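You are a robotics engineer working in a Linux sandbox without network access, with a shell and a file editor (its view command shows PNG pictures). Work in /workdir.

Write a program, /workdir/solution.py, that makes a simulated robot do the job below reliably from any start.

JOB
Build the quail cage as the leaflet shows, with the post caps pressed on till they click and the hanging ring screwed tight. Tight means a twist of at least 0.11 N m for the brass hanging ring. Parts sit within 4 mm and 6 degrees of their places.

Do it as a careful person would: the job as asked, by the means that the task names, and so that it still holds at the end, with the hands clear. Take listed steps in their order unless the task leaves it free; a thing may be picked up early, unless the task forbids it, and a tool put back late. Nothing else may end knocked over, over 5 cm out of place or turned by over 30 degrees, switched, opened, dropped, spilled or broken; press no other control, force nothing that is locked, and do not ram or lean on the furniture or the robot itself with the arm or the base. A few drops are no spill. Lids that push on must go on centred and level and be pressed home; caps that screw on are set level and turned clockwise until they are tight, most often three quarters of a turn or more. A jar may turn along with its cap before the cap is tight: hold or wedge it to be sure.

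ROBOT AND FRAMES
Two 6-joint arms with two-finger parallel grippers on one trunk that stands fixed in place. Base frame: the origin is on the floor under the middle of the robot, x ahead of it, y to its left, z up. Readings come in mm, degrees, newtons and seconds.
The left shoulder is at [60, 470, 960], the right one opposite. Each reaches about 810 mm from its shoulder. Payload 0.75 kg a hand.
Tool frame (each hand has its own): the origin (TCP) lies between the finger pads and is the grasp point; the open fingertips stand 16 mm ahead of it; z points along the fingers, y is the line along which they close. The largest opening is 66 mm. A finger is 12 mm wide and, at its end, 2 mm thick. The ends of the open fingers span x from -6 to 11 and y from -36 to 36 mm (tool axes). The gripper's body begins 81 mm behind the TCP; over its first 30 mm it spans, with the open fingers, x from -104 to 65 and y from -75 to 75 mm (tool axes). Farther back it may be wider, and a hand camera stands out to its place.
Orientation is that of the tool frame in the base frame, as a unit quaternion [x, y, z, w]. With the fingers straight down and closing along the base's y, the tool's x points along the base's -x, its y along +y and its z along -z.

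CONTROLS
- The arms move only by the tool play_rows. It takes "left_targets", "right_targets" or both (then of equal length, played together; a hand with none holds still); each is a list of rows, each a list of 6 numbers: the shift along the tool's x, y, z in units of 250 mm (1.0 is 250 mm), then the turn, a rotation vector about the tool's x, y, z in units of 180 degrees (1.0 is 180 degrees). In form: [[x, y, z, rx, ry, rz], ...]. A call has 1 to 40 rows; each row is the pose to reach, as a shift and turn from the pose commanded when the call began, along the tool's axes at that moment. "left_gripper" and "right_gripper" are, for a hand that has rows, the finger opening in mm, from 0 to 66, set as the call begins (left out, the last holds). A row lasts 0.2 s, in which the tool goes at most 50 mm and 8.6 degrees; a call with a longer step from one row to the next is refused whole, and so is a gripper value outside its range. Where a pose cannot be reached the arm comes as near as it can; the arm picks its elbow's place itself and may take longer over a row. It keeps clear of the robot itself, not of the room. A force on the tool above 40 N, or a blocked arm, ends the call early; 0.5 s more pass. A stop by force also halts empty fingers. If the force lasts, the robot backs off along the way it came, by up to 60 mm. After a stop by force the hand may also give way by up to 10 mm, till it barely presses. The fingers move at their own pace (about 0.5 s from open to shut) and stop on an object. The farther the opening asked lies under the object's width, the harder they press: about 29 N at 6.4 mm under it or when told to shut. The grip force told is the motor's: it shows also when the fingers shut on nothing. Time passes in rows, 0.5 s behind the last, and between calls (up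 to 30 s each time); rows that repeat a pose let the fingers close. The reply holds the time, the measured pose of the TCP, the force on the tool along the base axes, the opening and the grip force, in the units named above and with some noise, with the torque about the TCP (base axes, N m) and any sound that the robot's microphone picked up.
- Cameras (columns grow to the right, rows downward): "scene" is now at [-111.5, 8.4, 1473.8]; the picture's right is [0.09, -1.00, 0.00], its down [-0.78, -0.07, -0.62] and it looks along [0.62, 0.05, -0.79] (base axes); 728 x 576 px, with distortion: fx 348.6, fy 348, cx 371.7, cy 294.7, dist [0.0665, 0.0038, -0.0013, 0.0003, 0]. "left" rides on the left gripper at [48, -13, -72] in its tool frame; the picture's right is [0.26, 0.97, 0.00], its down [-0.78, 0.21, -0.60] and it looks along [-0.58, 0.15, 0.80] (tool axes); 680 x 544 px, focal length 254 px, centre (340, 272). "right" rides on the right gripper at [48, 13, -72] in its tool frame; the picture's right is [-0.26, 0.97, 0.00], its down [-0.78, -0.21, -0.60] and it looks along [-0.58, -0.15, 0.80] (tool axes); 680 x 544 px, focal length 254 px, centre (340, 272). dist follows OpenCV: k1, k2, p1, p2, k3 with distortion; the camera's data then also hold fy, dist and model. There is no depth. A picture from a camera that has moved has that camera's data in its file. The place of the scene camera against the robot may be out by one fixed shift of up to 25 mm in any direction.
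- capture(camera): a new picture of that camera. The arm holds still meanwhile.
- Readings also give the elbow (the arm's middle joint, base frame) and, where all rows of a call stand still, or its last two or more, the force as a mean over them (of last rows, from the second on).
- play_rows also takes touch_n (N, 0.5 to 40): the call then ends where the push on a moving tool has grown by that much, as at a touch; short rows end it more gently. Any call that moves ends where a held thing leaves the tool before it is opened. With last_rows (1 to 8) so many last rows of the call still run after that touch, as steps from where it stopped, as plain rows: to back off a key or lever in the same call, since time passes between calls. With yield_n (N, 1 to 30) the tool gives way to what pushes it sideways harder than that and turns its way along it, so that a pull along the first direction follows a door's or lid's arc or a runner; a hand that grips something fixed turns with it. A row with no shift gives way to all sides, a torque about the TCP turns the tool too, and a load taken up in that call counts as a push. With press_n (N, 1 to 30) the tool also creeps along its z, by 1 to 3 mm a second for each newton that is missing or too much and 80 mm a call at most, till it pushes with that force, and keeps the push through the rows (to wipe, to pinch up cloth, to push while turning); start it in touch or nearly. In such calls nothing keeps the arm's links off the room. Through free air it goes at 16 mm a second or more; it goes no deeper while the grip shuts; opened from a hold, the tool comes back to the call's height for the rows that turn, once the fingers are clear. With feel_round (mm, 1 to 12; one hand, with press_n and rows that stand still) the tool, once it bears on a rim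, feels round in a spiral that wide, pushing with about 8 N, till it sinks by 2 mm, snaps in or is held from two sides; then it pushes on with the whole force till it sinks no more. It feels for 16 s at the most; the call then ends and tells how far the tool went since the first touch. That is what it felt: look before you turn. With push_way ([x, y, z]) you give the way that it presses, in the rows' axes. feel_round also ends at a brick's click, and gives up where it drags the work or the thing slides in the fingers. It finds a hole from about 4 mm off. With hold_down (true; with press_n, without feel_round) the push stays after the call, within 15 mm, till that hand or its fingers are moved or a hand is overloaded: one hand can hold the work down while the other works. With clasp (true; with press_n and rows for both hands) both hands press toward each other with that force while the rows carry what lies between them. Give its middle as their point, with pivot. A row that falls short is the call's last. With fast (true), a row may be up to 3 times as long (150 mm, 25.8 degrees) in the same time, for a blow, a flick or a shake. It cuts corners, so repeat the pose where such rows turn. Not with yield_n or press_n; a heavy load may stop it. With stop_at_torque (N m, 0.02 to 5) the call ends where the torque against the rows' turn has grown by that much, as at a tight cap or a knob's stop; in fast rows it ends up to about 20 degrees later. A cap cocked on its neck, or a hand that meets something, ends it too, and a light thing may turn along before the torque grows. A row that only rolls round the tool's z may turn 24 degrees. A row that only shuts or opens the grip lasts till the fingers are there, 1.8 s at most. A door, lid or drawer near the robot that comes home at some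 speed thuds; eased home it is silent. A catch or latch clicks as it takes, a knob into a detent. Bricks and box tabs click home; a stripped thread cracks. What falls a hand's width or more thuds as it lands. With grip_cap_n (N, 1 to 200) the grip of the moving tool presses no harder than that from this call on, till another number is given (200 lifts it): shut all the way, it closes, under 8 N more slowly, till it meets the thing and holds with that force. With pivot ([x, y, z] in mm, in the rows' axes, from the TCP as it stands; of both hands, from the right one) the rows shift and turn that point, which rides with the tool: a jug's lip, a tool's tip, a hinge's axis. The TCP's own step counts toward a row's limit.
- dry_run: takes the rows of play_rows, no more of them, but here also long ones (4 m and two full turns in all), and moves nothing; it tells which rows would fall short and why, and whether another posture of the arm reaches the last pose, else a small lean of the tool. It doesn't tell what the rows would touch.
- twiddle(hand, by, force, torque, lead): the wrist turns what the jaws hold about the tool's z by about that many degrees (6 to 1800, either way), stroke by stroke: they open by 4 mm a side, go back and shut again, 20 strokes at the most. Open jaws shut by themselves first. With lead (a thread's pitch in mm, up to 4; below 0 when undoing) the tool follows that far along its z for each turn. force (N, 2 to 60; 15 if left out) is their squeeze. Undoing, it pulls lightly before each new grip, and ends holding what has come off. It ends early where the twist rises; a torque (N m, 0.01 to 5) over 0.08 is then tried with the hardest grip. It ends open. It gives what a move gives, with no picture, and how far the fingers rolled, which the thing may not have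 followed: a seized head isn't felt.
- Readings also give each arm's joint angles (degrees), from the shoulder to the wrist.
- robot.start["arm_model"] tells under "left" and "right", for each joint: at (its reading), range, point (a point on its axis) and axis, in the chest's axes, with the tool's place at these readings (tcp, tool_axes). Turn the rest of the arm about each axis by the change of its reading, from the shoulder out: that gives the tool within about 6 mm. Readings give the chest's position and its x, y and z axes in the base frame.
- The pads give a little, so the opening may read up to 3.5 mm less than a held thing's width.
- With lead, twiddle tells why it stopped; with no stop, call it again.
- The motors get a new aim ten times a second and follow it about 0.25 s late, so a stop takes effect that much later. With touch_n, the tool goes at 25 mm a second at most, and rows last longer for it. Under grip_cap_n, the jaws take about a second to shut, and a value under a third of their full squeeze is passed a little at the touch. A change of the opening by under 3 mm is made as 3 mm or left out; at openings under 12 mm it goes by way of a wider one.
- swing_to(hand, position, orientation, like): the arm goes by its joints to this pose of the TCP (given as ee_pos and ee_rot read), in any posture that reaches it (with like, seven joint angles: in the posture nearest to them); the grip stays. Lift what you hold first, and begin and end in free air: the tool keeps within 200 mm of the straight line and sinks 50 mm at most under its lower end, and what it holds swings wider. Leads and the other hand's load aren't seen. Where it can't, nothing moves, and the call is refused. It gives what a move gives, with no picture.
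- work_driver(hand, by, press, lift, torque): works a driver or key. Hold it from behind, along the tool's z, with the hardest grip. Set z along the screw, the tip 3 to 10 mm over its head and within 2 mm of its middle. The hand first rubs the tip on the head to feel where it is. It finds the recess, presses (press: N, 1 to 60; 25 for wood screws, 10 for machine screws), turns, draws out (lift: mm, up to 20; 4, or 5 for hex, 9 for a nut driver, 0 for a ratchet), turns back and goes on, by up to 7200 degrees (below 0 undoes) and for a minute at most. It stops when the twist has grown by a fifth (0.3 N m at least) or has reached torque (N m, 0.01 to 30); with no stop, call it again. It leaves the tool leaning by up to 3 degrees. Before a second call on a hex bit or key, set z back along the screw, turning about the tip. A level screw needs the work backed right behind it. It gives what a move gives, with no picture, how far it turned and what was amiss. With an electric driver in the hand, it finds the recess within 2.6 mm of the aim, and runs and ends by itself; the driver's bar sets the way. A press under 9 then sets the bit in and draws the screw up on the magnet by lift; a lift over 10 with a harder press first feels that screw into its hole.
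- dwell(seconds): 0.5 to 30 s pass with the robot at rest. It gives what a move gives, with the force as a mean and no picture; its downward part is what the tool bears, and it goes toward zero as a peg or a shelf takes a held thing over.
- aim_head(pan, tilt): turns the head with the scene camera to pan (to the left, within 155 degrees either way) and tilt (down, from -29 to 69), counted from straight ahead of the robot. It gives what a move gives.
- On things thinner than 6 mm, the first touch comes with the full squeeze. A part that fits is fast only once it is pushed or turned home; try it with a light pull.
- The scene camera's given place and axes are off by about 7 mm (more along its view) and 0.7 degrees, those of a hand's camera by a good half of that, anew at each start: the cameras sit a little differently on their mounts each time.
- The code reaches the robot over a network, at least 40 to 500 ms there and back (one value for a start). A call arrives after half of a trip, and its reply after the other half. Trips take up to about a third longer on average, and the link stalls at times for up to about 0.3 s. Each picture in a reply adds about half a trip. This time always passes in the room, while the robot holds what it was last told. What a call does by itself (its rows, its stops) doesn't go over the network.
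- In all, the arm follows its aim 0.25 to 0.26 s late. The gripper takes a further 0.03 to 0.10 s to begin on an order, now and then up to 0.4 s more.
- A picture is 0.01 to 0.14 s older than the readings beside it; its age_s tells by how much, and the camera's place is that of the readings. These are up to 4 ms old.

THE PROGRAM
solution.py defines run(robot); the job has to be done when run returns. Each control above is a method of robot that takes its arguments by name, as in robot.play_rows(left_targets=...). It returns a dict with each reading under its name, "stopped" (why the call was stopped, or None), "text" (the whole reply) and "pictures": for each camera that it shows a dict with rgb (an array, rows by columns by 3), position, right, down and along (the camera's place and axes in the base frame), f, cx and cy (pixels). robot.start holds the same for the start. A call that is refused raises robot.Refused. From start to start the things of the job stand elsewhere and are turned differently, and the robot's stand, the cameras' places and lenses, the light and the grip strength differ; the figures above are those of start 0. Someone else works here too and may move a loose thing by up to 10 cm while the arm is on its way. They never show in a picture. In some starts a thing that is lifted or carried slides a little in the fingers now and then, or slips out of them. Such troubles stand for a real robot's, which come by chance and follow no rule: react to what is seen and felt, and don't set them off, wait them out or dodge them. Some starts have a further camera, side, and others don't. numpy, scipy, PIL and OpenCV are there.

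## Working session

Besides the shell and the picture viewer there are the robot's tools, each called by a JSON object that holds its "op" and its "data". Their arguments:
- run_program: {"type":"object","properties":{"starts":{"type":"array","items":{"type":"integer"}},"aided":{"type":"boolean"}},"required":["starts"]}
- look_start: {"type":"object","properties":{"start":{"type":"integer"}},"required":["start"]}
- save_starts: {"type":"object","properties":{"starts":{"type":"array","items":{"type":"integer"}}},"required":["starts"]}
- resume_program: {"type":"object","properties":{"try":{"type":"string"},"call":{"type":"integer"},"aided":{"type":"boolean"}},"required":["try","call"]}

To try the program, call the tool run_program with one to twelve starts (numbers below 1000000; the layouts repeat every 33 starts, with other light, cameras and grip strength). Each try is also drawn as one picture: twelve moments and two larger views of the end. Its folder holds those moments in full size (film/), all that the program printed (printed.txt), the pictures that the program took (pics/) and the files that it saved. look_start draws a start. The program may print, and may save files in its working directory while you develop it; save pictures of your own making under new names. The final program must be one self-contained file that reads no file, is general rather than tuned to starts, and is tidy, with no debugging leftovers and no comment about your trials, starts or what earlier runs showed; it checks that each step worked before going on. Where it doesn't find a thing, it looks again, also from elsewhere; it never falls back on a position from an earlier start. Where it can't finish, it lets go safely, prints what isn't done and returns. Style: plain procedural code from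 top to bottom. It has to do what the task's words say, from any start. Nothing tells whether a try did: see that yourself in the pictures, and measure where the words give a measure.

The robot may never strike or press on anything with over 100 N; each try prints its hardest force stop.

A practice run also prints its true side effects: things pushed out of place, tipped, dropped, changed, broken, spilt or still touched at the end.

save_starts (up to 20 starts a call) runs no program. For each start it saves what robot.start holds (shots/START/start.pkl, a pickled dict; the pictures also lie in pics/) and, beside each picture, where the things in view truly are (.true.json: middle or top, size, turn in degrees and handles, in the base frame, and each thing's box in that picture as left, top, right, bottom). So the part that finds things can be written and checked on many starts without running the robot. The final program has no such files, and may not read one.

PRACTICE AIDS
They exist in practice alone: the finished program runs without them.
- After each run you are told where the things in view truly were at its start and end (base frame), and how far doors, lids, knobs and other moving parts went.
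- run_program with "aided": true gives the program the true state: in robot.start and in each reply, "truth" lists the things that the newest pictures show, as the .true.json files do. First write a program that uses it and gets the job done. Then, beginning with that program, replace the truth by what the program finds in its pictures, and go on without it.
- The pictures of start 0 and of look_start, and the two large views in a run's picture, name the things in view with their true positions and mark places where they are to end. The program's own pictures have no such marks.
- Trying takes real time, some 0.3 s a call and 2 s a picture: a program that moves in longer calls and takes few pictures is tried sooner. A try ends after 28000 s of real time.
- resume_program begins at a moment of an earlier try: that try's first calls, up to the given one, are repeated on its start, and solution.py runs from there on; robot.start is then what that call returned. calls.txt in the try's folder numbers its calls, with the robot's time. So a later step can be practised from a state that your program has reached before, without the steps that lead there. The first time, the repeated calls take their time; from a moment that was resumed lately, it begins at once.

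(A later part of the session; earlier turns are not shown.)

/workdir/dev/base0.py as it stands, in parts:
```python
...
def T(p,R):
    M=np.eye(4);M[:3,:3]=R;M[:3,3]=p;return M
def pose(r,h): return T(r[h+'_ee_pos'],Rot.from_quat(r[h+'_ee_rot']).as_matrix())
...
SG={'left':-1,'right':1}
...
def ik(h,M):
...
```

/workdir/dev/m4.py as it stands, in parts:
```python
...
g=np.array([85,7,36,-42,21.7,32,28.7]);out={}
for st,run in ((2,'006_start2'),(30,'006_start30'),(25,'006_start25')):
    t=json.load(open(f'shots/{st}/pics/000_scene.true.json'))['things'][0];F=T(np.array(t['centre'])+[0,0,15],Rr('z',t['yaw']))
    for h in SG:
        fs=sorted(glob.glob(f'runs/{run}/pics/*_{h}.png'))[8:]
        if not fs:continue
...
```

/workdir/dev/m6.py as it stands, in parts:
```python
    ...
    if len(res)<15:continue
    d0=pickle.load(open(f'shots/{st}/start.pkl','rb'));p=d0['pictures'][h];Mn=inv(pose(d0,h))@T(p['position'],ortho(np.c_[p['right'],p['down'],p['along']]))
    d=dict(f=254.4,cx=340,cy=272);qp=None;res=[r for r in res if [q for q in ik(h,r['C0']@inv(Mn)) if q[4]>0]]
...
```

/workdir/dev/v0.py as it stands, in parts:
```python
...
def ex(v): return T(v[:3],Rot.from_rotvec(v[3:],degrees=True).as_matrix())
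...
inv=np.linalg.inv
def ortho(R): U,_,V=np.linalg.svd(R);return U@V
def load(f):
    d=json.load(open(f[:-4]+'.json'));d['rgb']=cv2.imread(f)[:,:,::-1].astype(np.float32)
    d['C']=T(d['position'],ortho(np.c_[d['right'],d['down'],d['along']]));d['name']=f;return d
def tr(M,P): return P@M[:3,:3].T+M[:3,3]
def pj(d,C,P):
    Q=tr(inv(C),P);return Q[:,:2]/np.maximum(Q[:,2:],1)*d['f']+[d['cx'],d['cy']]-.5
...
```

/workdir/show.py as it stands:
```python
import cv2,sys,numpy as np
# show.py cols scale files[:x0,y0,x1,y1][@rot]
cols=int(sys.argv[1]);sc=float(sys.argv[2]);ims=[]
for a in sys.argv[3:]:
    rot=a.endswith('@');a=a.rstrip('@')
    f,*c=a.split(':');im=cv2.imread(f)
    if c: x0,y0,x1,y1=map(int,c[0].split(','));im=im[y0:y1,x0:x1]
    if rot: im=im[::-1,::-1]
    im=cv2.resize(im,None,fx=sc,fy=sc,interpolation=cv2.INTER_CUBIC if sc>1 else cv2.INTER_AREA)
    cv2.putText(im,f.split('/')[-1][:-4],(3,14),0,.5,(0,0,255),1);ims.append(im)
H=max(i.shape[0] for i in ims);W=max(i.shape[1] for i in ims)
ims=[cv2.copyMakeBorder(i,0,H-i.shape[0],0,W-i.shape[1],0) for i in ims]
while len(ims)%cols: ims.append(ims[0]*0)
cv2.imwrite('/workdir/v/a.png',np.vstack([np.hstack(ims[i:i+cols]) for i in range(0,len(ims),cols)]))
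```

```bash
cd /workdir; cat > dev/m7.py <<'E'
from v0 import *
log=pickle.load(open(sys.argv[1]+'/log.pkl','rb'));h='left'
for t,r,c in log:
    q=np.delete(r[h+'_joint angles'],2);qc=min(ik(h,c[h]),key=lambda x:abs(x-q).sum())
    print('%-4s %5.1f'%(t,r['clock']),'q',q,'dq',np.round(q-qc,1),'z %.0f %.1f'%(c[h][2,3],r[h+'_ee_pos'][2]),'F',np.round(r[h+'_force']).astype(int),(r['stopped'] or '')[:60])
E
python3 dev/m7.py $(ls -d runs/* | tail -1) | tr -s ' '
```

```text
go 2.8 q [-14.2 -23.5 120.6 3.5 53.6 -5.2] dq [-0.8 1.1 -0.6 1.4 0.2 -1. ] z 1050 1047.5 F [5 1 4] 
dw 3.9 q [-14.3 -23.5 120.7 3.5 53.6 -5.2] dq [-0.9 1.1 -0.5 1.4 0.2 -1. ] z 1050 1047.3 F [5 0 2] 
dw 5.0 q [-14.3 -23.5 120.7 3.5 53.6 -5.2] dq [-0.9 1.1 -0.5 1.4 0.2 -1. ] z 1050 1047.2 F [4 0 3] 
dw 6.6 q [-14.3 -23.5 120.8 3.5 53.5 -5.2] dq [-0.9 1.1 -0.4 1.4 0.1 -1. ] z 1050 1047.0 F [4 0 2] 
dw 9.2 q [-14.3 -23.6 120.8 3.5 53.5 -5.2] dq [-0.9 1. -0.4 1.4 0.1 -1. ] z 1050 1047.1 F [3 0 1] 
dw 13.8 q [-14.3 -23.6 120.9 3.5 53.5 -5.2] dq [-0.9 1. -0.3 1.4 0.1 -1. ] z 1050 1046.9 F [2 0 1] 
st 14.6 q [-14.3 -23.6 120.9 4.1 53.4 -5.2] dq [-1.1 0.6 -0.6 1.7 -0.2 -1.3] z 1045 1046.8 F [1 1 4] 
st 15.4 q [-14.1 -23.6 121.4 4.2 53.4 -4.9] dq [-1. 0.2 -0.4 1.5 -0.4 -1.3] z 1041 1043.4 F [1 2 3] 
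st 16.2 q [-13.9 -23.6 121.9 4.7 53.6 -4.7] dq [-1. -0.2 -0.2 1.7 -0.4 -1.4] z 1036 1039.8 F [-1 0 3] 
st 17.0 q [-13.7 -23.3 122.1 4.8 54.1 -4.4] dq [-0.9 -0.3 -0.3 1.5 -0.1 -1.4] z 1032 1036.1 F [0 1 2] 
st 17.9 q [-13.7 -23.1 122.8 5.4 54.1 -4.4] dq [-1.1 -0.5 0.1 1.8 -0.3 -1.7] z 1027 1030.3 F [0 0 5] 
st 18.6 q [-13.5 -22.7 123.1 5.6 54.2 -3.9] dq [-1. -0.5 0.1 1.7 -0.4 -1.5] z 1023 1026.0 F [0 0 3] 
st 19.4 q [-13.3 -22.1 123.2 5.7 54.8 -3.7] dq [-1. -0.3 -0.1 1.5 -0. -1.6] z 1018 1021.0 F [-2 0 1] 
st 20.2 q [-13.1 -21.7 123.4 6. 54.9 -3. ] dq [-0.9 -0.3 -0.2 1.5 -0.1 -1.2] z 1014 1017.9 F [0 0 3] 
st 21.1 q [-13.1 -21.7 123.4 5.8 54.9 -3. ] dq [-0.8 0.1 0.1 1.6 0.1 -0.9] z 1018 1017.7 F [0 0 4] 
st 21.9 q [-13.1 -21.7 123.4 5.5 54.8 -3.4] dq [-0.6 0.5 0.4 1.6 0.2 -1. ] z 1023 1017.5 F [ 1 0 -1] 
st 22.8 q [-13.3 -21.7 123.3 5.3 54.7 -3.7] dq [-0.7 0.9 0.6 1.7 0.3 -1. ] z 1027 1018.1 F [ 1 -1 -3] 
st 23.6 q [-13.4 -21.8 123.2 4.7 54.3 -3.8] dq [-0.6 1.2 0.8 1.4 0.1 -0.8] z 1032 1019.8 F [ 3 1 -5] 
st 24.4 q [-13.7 -22.2 122.9 4.6 54.2 -4.2] dq [-0.8 1.2 0.8 1.6 0.2 -0.9] z 1036 1024.3 F [ 2 -1 -4] 
st 25.2 q [-14. -22.5 122.6 4.5 53.8 -5.1] dq [-0.9 1.3 0.8 1.8 -0. -1.5] z 1041 1028.8 F [ 3 0 -5] 
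st 26.0 q [-14. -22.9 122.2 4.1 53.5 -5.2] dq [-0.8 1.3 0.7 1.7 -0.1 -1.3] z 1045 1034.0 F [ 4 2 -4] 
st 26.9 q [-14.2 -23.1 121.6 4. 53.6 -5.2] dq [-0.8 1.5 0.4 1.9 0.2 -1. ] z 1050 1039.0 F [ 3 -1 -7] 
st 27.8 q [-14.4 -23.4 121.5 3.7 53.3 -5.7] dq [-0.9 1.6 0.6 1.9 0.1 -1.2] z 1055 1042.0 F [ 2 0 -4] 
st 28.6 q [-14.3 -24.1 121.3 2.9 53. -5.4] dq [-0.6 1.3 0.7 1.4 -0. -0.6] z 1059 1047.7 F [ 2 0 -5] 
st 29.4 q [-14.5 -24.3 120.7 3. 53. -6.2] dq [-0.7 1.5 0.4 1.8 0.2 -1.1] z 1064 1052.8 F [ 2 0 -7] 
st 30.2 q [-14.7 -24.8 120.6 2.6 53. -6.5] dq [-0.7 1.4 0.6 1.7 0.4 -1.1] z 1069 1056.5 F [ 2 1 -5] 
st 31.0 q [-14.9 -25.4 120.5 2.5 52.3 -6.8] dq [-0.8 1.2 0.8 1.9 -0.1 -1.1] z 1074 1062.1 F [ 3 1 -4] 
st 31.9 q [-15. -25.8 120.1 1.9 52.3 -7. ] dq [-0.7 1.2 0.7 1.6 0.1 -1. ] z 1079 1066.5 F [ 3 2 -5] 
st 32.6 q [-15.2 -26.1 119.7 1.9 52.3 -7.3] dq [-0.8 1.3 0.6 1.9 0.3 -1. ] z 1084 1071.4 F [ 3 1 -5] 
st 33.4 q [-15.3 -26.4 119.4 1.5 52. -7.5] dq [-0.7 1.4 0.6 1.8 0.2 -0.9] z 1089 1075.8 F [ 2 0 -6] 
st 34.2 q [-15.3 -26.5 119.4 1.5 51.9 -7.5] dq [-0.9 0.9 0.3 1.5 -0.1 -1.2] z 1084 1076.9 F [4 1 1] 
st 35.1 q [-15.3 -26.6 119.5 2.1 52. -7.5] dq [-1. 0.4 0.1 1.8 -0.2 -1.5] z 1079 1076.4 F [6 1 3] 
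st 36.0 q [-15.2 -26.6 119.5 2.4 52.4 -7.4] dq [-1.1 -0. -0.2 1.8 -0. -1.7] z 1074 1075.2 F [-1 0 1] 
st 36.8 q [-14.6 -26.5 119.9 2.1 52.5 -6. ] dq [-0.6 -0.3 -0.1 1.2 -0.1 -0.6] z 1069 1072.5 F [0 0 3] 
st 37.6 q [-14.6 -26. 119.9 2.5 52.8 -6.1] dq [-0.8 -0.2 -0.4 1.3 -0. -1. ] z 1064 1068.4 F [-1 0 3] 
st 38.4 q [-14.6 -25.5 120.3 3.1 52.9 -6.1] dq [-0.9 -0.1 -0.3 1.6 -0.1 -1.3] z 1059 1063.3 F [-1 -1 5] 
st 39.2 q [-14.6 -25.3 120.7 3.7 53. -6.1] dq [-1.1 -0.3 -0.2 1.9 -0.2 -1.6] z 1055 1058.8 F [ 1 -1 4] 
st 40.0 q [-14.5 -24.9 121.1 4.1 53.4 -6. ] dq [-1.1 -0.3 -0.1 2. -0. -1.8] z 1050 1053.0 F [-1 0 2] 
big 40.8 q [-12.7 -26.5 123.9 6.6 56.3 -3.1] dq [-1.3 1.1 -0.3 1.5 -0.1 -1.9] z 1041 1038.8 F [8 3 1] 
dw 41.9 q [-12.7 -26.7 124.1 6.9 56.4 -3.1] dq [-1.3 0.9 -0.1 1.8 -0. -1.9] z 1041 1038.4 F [10 2 1] 
dw 43.0 q [-12.7 -26.7 124.1 6.9 56.4 -3.1] dq [-1.3 0.9 -0.1 1.8 -0. -1.9] z 1041 1038.3 F [10 2 1] 
dw 44.6 q [-12.7 -26.7 124.2 6.9 56.4 -3.1] dq [-1.3 0.9 -0. 1.8 -0. -1.9] z 1041 1038.1 F [9 2 1] 
dw 47.2 q [-12.6 -26.8 124.2 6.9 56.5 -3.1] dq [-1.2 0.8 -0. 1.8 0.1 -1.9] z 1041 1037.6 F [7 2 0] 
dw 51.8 q [-12.6 -26.9 124.3 6.9 56.5 -3.1] dq [-1.2 0.7 0.1 1.8 0.1 -1.9] z 1041 1037.5 F [7 1 1] 
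big 52.7 q [-14.3 -24.8 121.7 4. 53.9 -5.5] dq [-0.9 -0.2 0.5 1.9 0.5 -1.3] z 1050 1047.1 F [-7 -3 -3] 
rep 53.5 q [-14.3 -24.8 121.7 3.7 53.7 -5.5] dq [-0.9 -0.2 0.5 1.6 0.3 -1.3] z 1050 1047.5 F [-8 -1 -2] 
rep 54.3 q [-14.3 -24.8 121.6 3.7 53.7 -5.5] dq [-0.9 -0.2 0.4 1.6 0.3 -1.3] z 1050 1047.7 F [-6 0 -3] 
rep 55.1 q [-14.3 -24.8 121.6 3.7 53.7 -5.5] dq [-0.9 -0.2 0.4 1.6 0.3 -1.3] z 1050 1047.9 F [-7 -1 -2] 
rep 55.9 q [-14.3 -24.7 121.6 3.7 53.7 -5.5] dq [-0.9 -0.1 0.4 1.6 0.3 -1.3] z 1050 1048.0 F [-6 -1 -1] 
go 58.1 q [-20.6 17.3 133.5 7.8 9.7 -8. ] dq [ 0.5 -0.1 0.6 5.5 -0. -4.7] z 780 778.9 F [-8 -2 5] 
go 58.9 q [-20.6 19.2 133.4 9.7 7.8 -9.8] dq [ 0.5 -0.1 0.5 6.8 0. -5.9] z 770 769.5 F [-6 -3 6] 
go 59.7 q [-20.6 21. 133.3 12.4 6. -12.4] dq [ 0.5 -0.3 0.4 8.6 0.1 -7.5] z 760 760.2 F [-5 -3 6] 
go 60.5 q [-20.6 22.2 133.2 14.3 5.1 -14.2] dq [ 0.5 -0.1 0.4 9.8 0.2 -8.6] z 755 754.2 F [-7 -3 5] 
go 61.3 q [-20.6 22.5 133.1 17.2 4.8 -17.3] dq [ 0.5 -0.8 0.4 11.6 0.8 -10.7] z 750 753.4 F [-16 -3 25] 
go 62.4 q [-20.8 22.4 133.2 18.7 4.8 -18.9] dq [ 0.3 -1.9 0.6 11.5 1.7 -10.6] z 745 753.6 F [-6 -1 9] stopped in row 1 (left hand): the force on the tool passed i
go 63.2 q [-20.8 22.5 133.2 23.8 4.4 -23.9] dq [ 0.3 -2.8 0.7 13.6 2.2 -12.7] z 740 754.0 F [-9 0 13] 
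go 64.0 q [-20.8 22.6 133.1 28.1 4.2 -28.2] dq [ 0.3 -3.7 0.7 11.2 2.9 -10.3] z 735 753.9 F [-23 1 31] 
go 64.9 q [-21.2 22.5 133.3 32.1 4.2 -32.6] dq [ -0.1 -4.8 1. -11.5 3.6 12.1] z 730 754.1 F [-7 1 8] stopped in row 1 (left hand): the force on the tool passed i
go 66.0 q [-21. 22.6 133.2 37.6 3.6 -37.8] dq [ 0.1 -5.8 1.1 78.2 4.2 -77.3] z 725 754.4 F [-7 0 10] 
go 66.8 q [-21. 22.7 133.2 38.5 3.4 -38.7] dq [ 0.1 -6.7 1.3 55.1 4.8 -54.3] z 720 754.5 F [-20 -1 24] 
go 67.8 q [-21.4 22.6 133.4 44.8 3.5 -45.4] dq [ -0.3 -7.8 1.7 55.1 5.7 -54.7] z 715 754.4 F [-7 1 9] stopped in row 1 (left hand): the force on the tool passed i
go 68.6 q [-21.3 22.7 133.3 52.2 3.3 -52.9] dq [ -0.2 -8.8 1.8 59.7 6.3 -59.3] z 710 754.4 F [-16 -1 15] 
go 69.4 q [-21.2 22.6 133.3 45.1 3.3 -45.6] dq [ -0.1 -6.8 1.4 61.7 4.7 -61.2] z 720 754.8 F [ 5 -1 -2] 
go 70.2 q [-21.2 21.4 133.4 31.1 4.9 -31.4] dq [ -0.1 -5.9 1.1 -12.5 4.3 13.3] z 730 759.7 F [ 7 1 -9] 
go 71.0 q [-21.3 19.3 133.5 20.6 6.9 -21.1] dq [-0.2 -6. 1. 10.4 4.7 -9.9] z 740 770.4 F [ 6 2 -8] 
go 71.8 q [-21.3 17.1 133.5 16. 9.1 -16.5] dq [-0.2 -6.2 0.8 10.4 5.1 -9.9] z 750 781.2 F [ 5 1 -9] 
go 72.6 q [-21.4 15.1 133.5 13.6 10.9 -14.2] dq [-0.3 -6.2 0.6 9.8 5. -9.3] z 760 791.3 F [ 7 1 -9] 
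go 73.5 q [-21.4 13.3 133.5 11.3 12.8 -11.8] dq [-0.3 -6. 0.6 8.4 5. -7.9] z 770 800.5 F [ 4 2 -8] 
go 74.2 q [-21.5 11.3 133.5 9.9 14.8 -10.3] dq [-0.4 -6.1 0.6 7.6 5.1 -7. ] z 780 810.6 F [ 4 2 -8] 
go 75.7 q [-21.5 12.1 133.5 10.9 13.2 -11.6] dq [ -0.4 -21.4 2.5 15.8 17.8 -15.4] z 700 807.6 F [ 2 0 -6] stopped in row 4 (left hand): the force on the tool changed 
zero 76.5 q [-21.5 12.1 133.5 10.9 13.9 -11.6] dq [ -0.4 -21.4 2.5 15.8 18.5 -15.4] z 700 806.9 F [ 0 -2 -5] 
up 77.3 q [-21.7 7.3 134.1 8.9 18. -9.7] dq [ -0.6 -26.2 3.1 13.8 22.6 -13.5] z 700 829.3 F [ 9 3 -6] 
ram 82.3 q [-21.7 24.9 128.2 30.8 6.3 -32. ] dq [ -0.6 -8.6 -2.8 35.7 10.9 -35.8] z 700 753.9 F [-5 2 10] stopped in row 22 (left hand): the force on the tool passed 
zero 83.1 q [-21.7 24.9 128.2 31.6 6.3 -32.7] dq [ -0.6 -8.6 -2.8 36.5 10.9 -36.5] z 700 754.0 F [0 4 6] 
up 83.9 q [-21.7 21.2 130.3 22.7 8.3 -23.8] dq [ -0.6 -12.3 -0.7 27.6 12.9 -27.6] z 700 768.4 F [ 8 2 -8] 
```

```bash
cd /workdir
P=runs/006_start2/pics; Q=runs/006_start30/pics; ls $Q | grep png | head -12 | tr '\n' ' '; ls $P/*_right.png | head -9 | tr '\n' ' ';  python3 show.py 2 3.5 $P/006_left.png:180,180,460,330 $P/013_left.png:220,180,500,330 $(ls $Q/*_left.png | sed -n 2p):180,180,460,330 $(ls $Q/*_right.png | sed -n 4p):200,180,480,330
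```

```text
000_left.png 000_right.png 000_scene.png 006_left.png 009_left.png 011_left.png 013_left.png 016_left.png 018_left.png 020_left.png 024_left.png 028_left.png runs/006_start2/pics/000_right.png runs/006_start2/pics/108_right.png runs/006_start2/pics/110_right.png runs/006_start2/pics/112_right.png runs/006_start2/pics/115_right.png runs/006_start2/pics/117_right.png runs/006_start2/pics/119_right.png runs/006_start2/pics/121_right.png runs/006_start2/pics/125_right.png 
```

View /workdir/v/a.png

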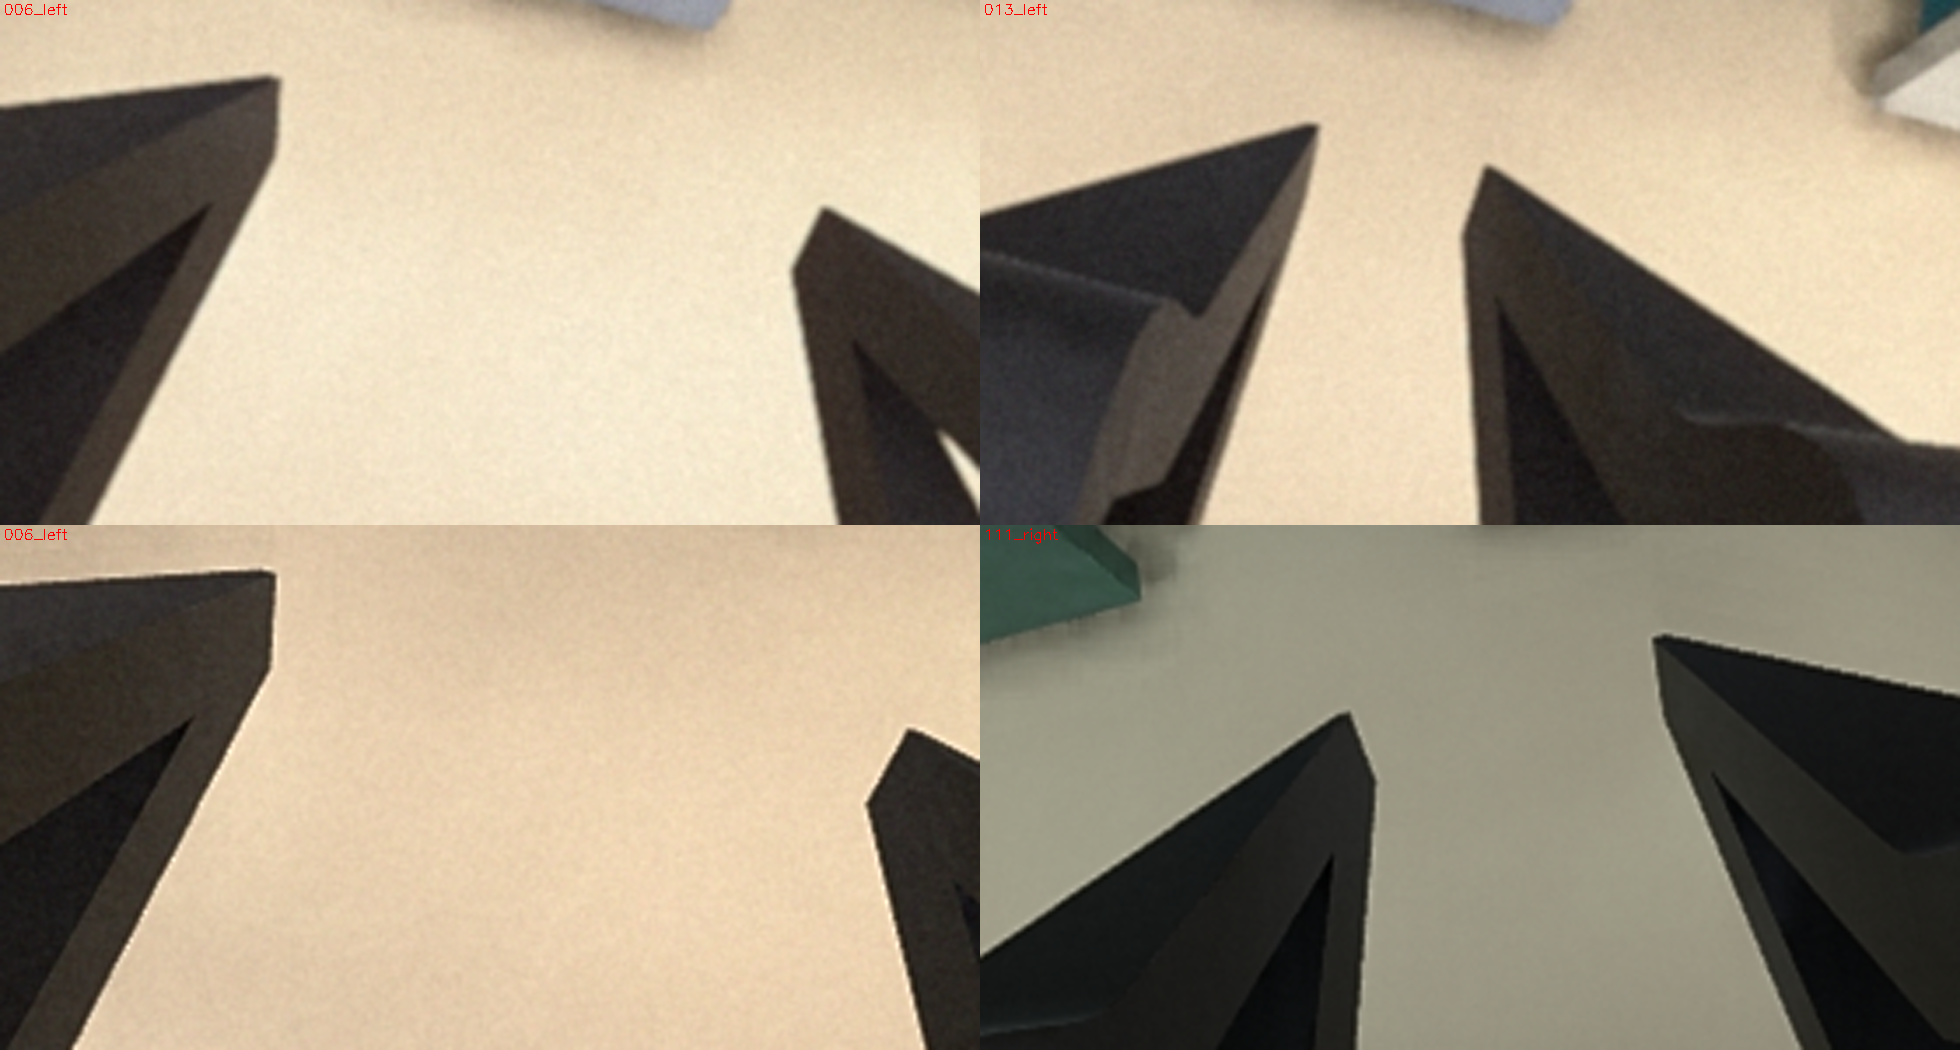

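```bash
cd /workdir; cat > dev/m8.py <<'E'
from v0 import *
obs=[];mn={}
for st,run in ((2,'006_start2'),(30,'006_start30'),(25,'006_start25')):
    d0=pickle.load(open(f'shots/{st}/start.pkl','rb'))
    for h in SG:
        p=d0['pictures'][h];Mn=inv(pose(d0,h))@T(p['position'],ortho(np.c_[p['right'],p['down'],p['along']]))
        for f,o in zip(sorted(glob.glob(f'runs/{run}/pics/*_{h}.png'))[1:],(66,50,35,20)):
            mn[st,h]=Mn;d=load(f);g=cv2.GaussianBlur(d['rgb'].mean(2),(0,0),.7);th=(np.percentile(g[280:400,300:380],80)+40)/2
            m=(g<th).astype(np.uint8);m[460:]=0;m[:180]=0;m[:,:150]=0;m[:,530:]=0;m=cv2.morphologyEx(m,cv2.MORPH_OPEN,np.ones((2,2)))
            cs=sorted(cv2.findContours(m,cv2.RETR_EXTERNAL,cv2.CHAIN_APPROX_NONE)[0],key=cv2.contourArea)[-2:];cs.sort(key=lambda c:c[:,0,0].mean())
            for sg,c in zip((-1,1),cs):
                c=c[:,0];k=np.argmax(-c[:,1]-sg*.8*c[:,0]);c=np.roll(c,-k,0)
                if sg<0:c=np.roll(c[::-1],1,0)
                A=c[0].astype(float);far=c[110];v=(far-A)/np.linalg.norm(far-A);kb=np.argmax(abs((c[:60]-A)@[-v[1],v[0]]))
                for seg,pts in ((0,c[4:max(kb-2,8):2]),(1,c[kb+8:kb+125:8]),(2,c[-65:-10:6])):
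                    t=(pts[-1]-pts[0])/np.linalg.norm(pts[-1]-pts[0]);n=np.array([-t[1],t[0]]);s=np.arange(-4,4.1,.25)
                    X=(pts[:,None]+s[None,:,None]*n).astype(np.float32);f_=cv2.remap(g,X[...,0],X[...,1],cv2.INTER_CUBIC);G=abs(np.diff(f_,axis=1))**3
                    off=(G*(s[1:]-.125)).sum(1)/G.sum(1);obs.append(((st,h),o,sg,seg,pts+off[:,None]*n))
keys=list(mn);cam=dict(f=254.4,cx=340,cy=272)
def lines(g):
    y0,B2x,B2y,Ay,Az,A2x,A2y,w=g
    return [([w,y0,16],[-w,y0,16]),([-w,y0,16],[B2x,B2y,-30]),([Az,Ay,16],[A2x,A2y,-10])]
def fn(x,ret=False):
    L=lines(x[:8]);r=[]
    for k,o,sg,seg,pts in obs:
        v=x[8+6*keys.index(k):][:6];C=T(v[:3],np.eye(3))@mn[k]@ex(np.r_[0,0,0,v[3:]])
        P=np.array(L[seg],float);P[:,1]=sg*(P[:,1]+o/2);u=pj(cam,C,P);t=(u[1]-u[0])/np.linalg.norm(u[1]-u[0]);r.append((pts-u[0])@[-t[1],t[0]])
    if ret:return r
    return np.r_[np.concatenate(r),(x[8:].reshape(-1,6)/[20,20,20,.4,.4,.4]).ravel()]
x=np.r_[0,-12,0,2,6,12,10,6,np.zeros(6*len(keys))]
x=least_squares(fn,x,max_nfev=30).x;x=least_squares(fn,x,loss='cauchy',f_scale=.4,max_nfev=60).x
print(np.round(lines(x[:8]),2).tolist())
for i,k in enumerate(keys):print(k,x[8+6*i:][:6],mn[k][:3,3]+x[8+6*i:][:3])
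r=fn(x,True)
for seg in range(3):print(seg,np.percentile(abs(np.concatenate([a for a,o in zip(r,obs) if o[3]==seg])),[50,80,95]))
E
export OMP_NUM_THREADS=1; time timeout 570 python3 dev/m8.py
```

```text
[[[3.72, 0.03, 16.0], [-3.72, 0.03, 16.0]], [[-3.72, 0.03, 16.0], [-20.33, 4.66, -30.0]], [[5.96, 2.04, 16.0], [11.19, 13.53, -10.0]]]
(2, 'left') [  3.91  -1.33 -11.03   0.11  -0.11   0.36] [ 50.65 -12.47 -80.85]
(2, 'right') [-2.73 -1.07  1.06 -0.03 -0.24  0.07] [ 45.16  12.35 -71.86]
(30, 'left') [-7.94 -2.39  5.09  0.04  0.1   0.29] [ 41.44 -15.15 -67.5 ]
(30, 'right') [ 2.14 -4.11 -2.44 -0.61 -0.22  0.01] [ 50.4    8.81 -75.41]
(25, 'left') [ 1.33  2.83  6.   -0.07  0.    0.01] [ 48.58  -9.84 -66.25]
0 [0.09 0.17 0.34]
1 [0.09 0.17 0.28]
2 [0.08 0.17 0.28]
real	0m3.136s
user	0m2.917s
sys	0m0.099s
```

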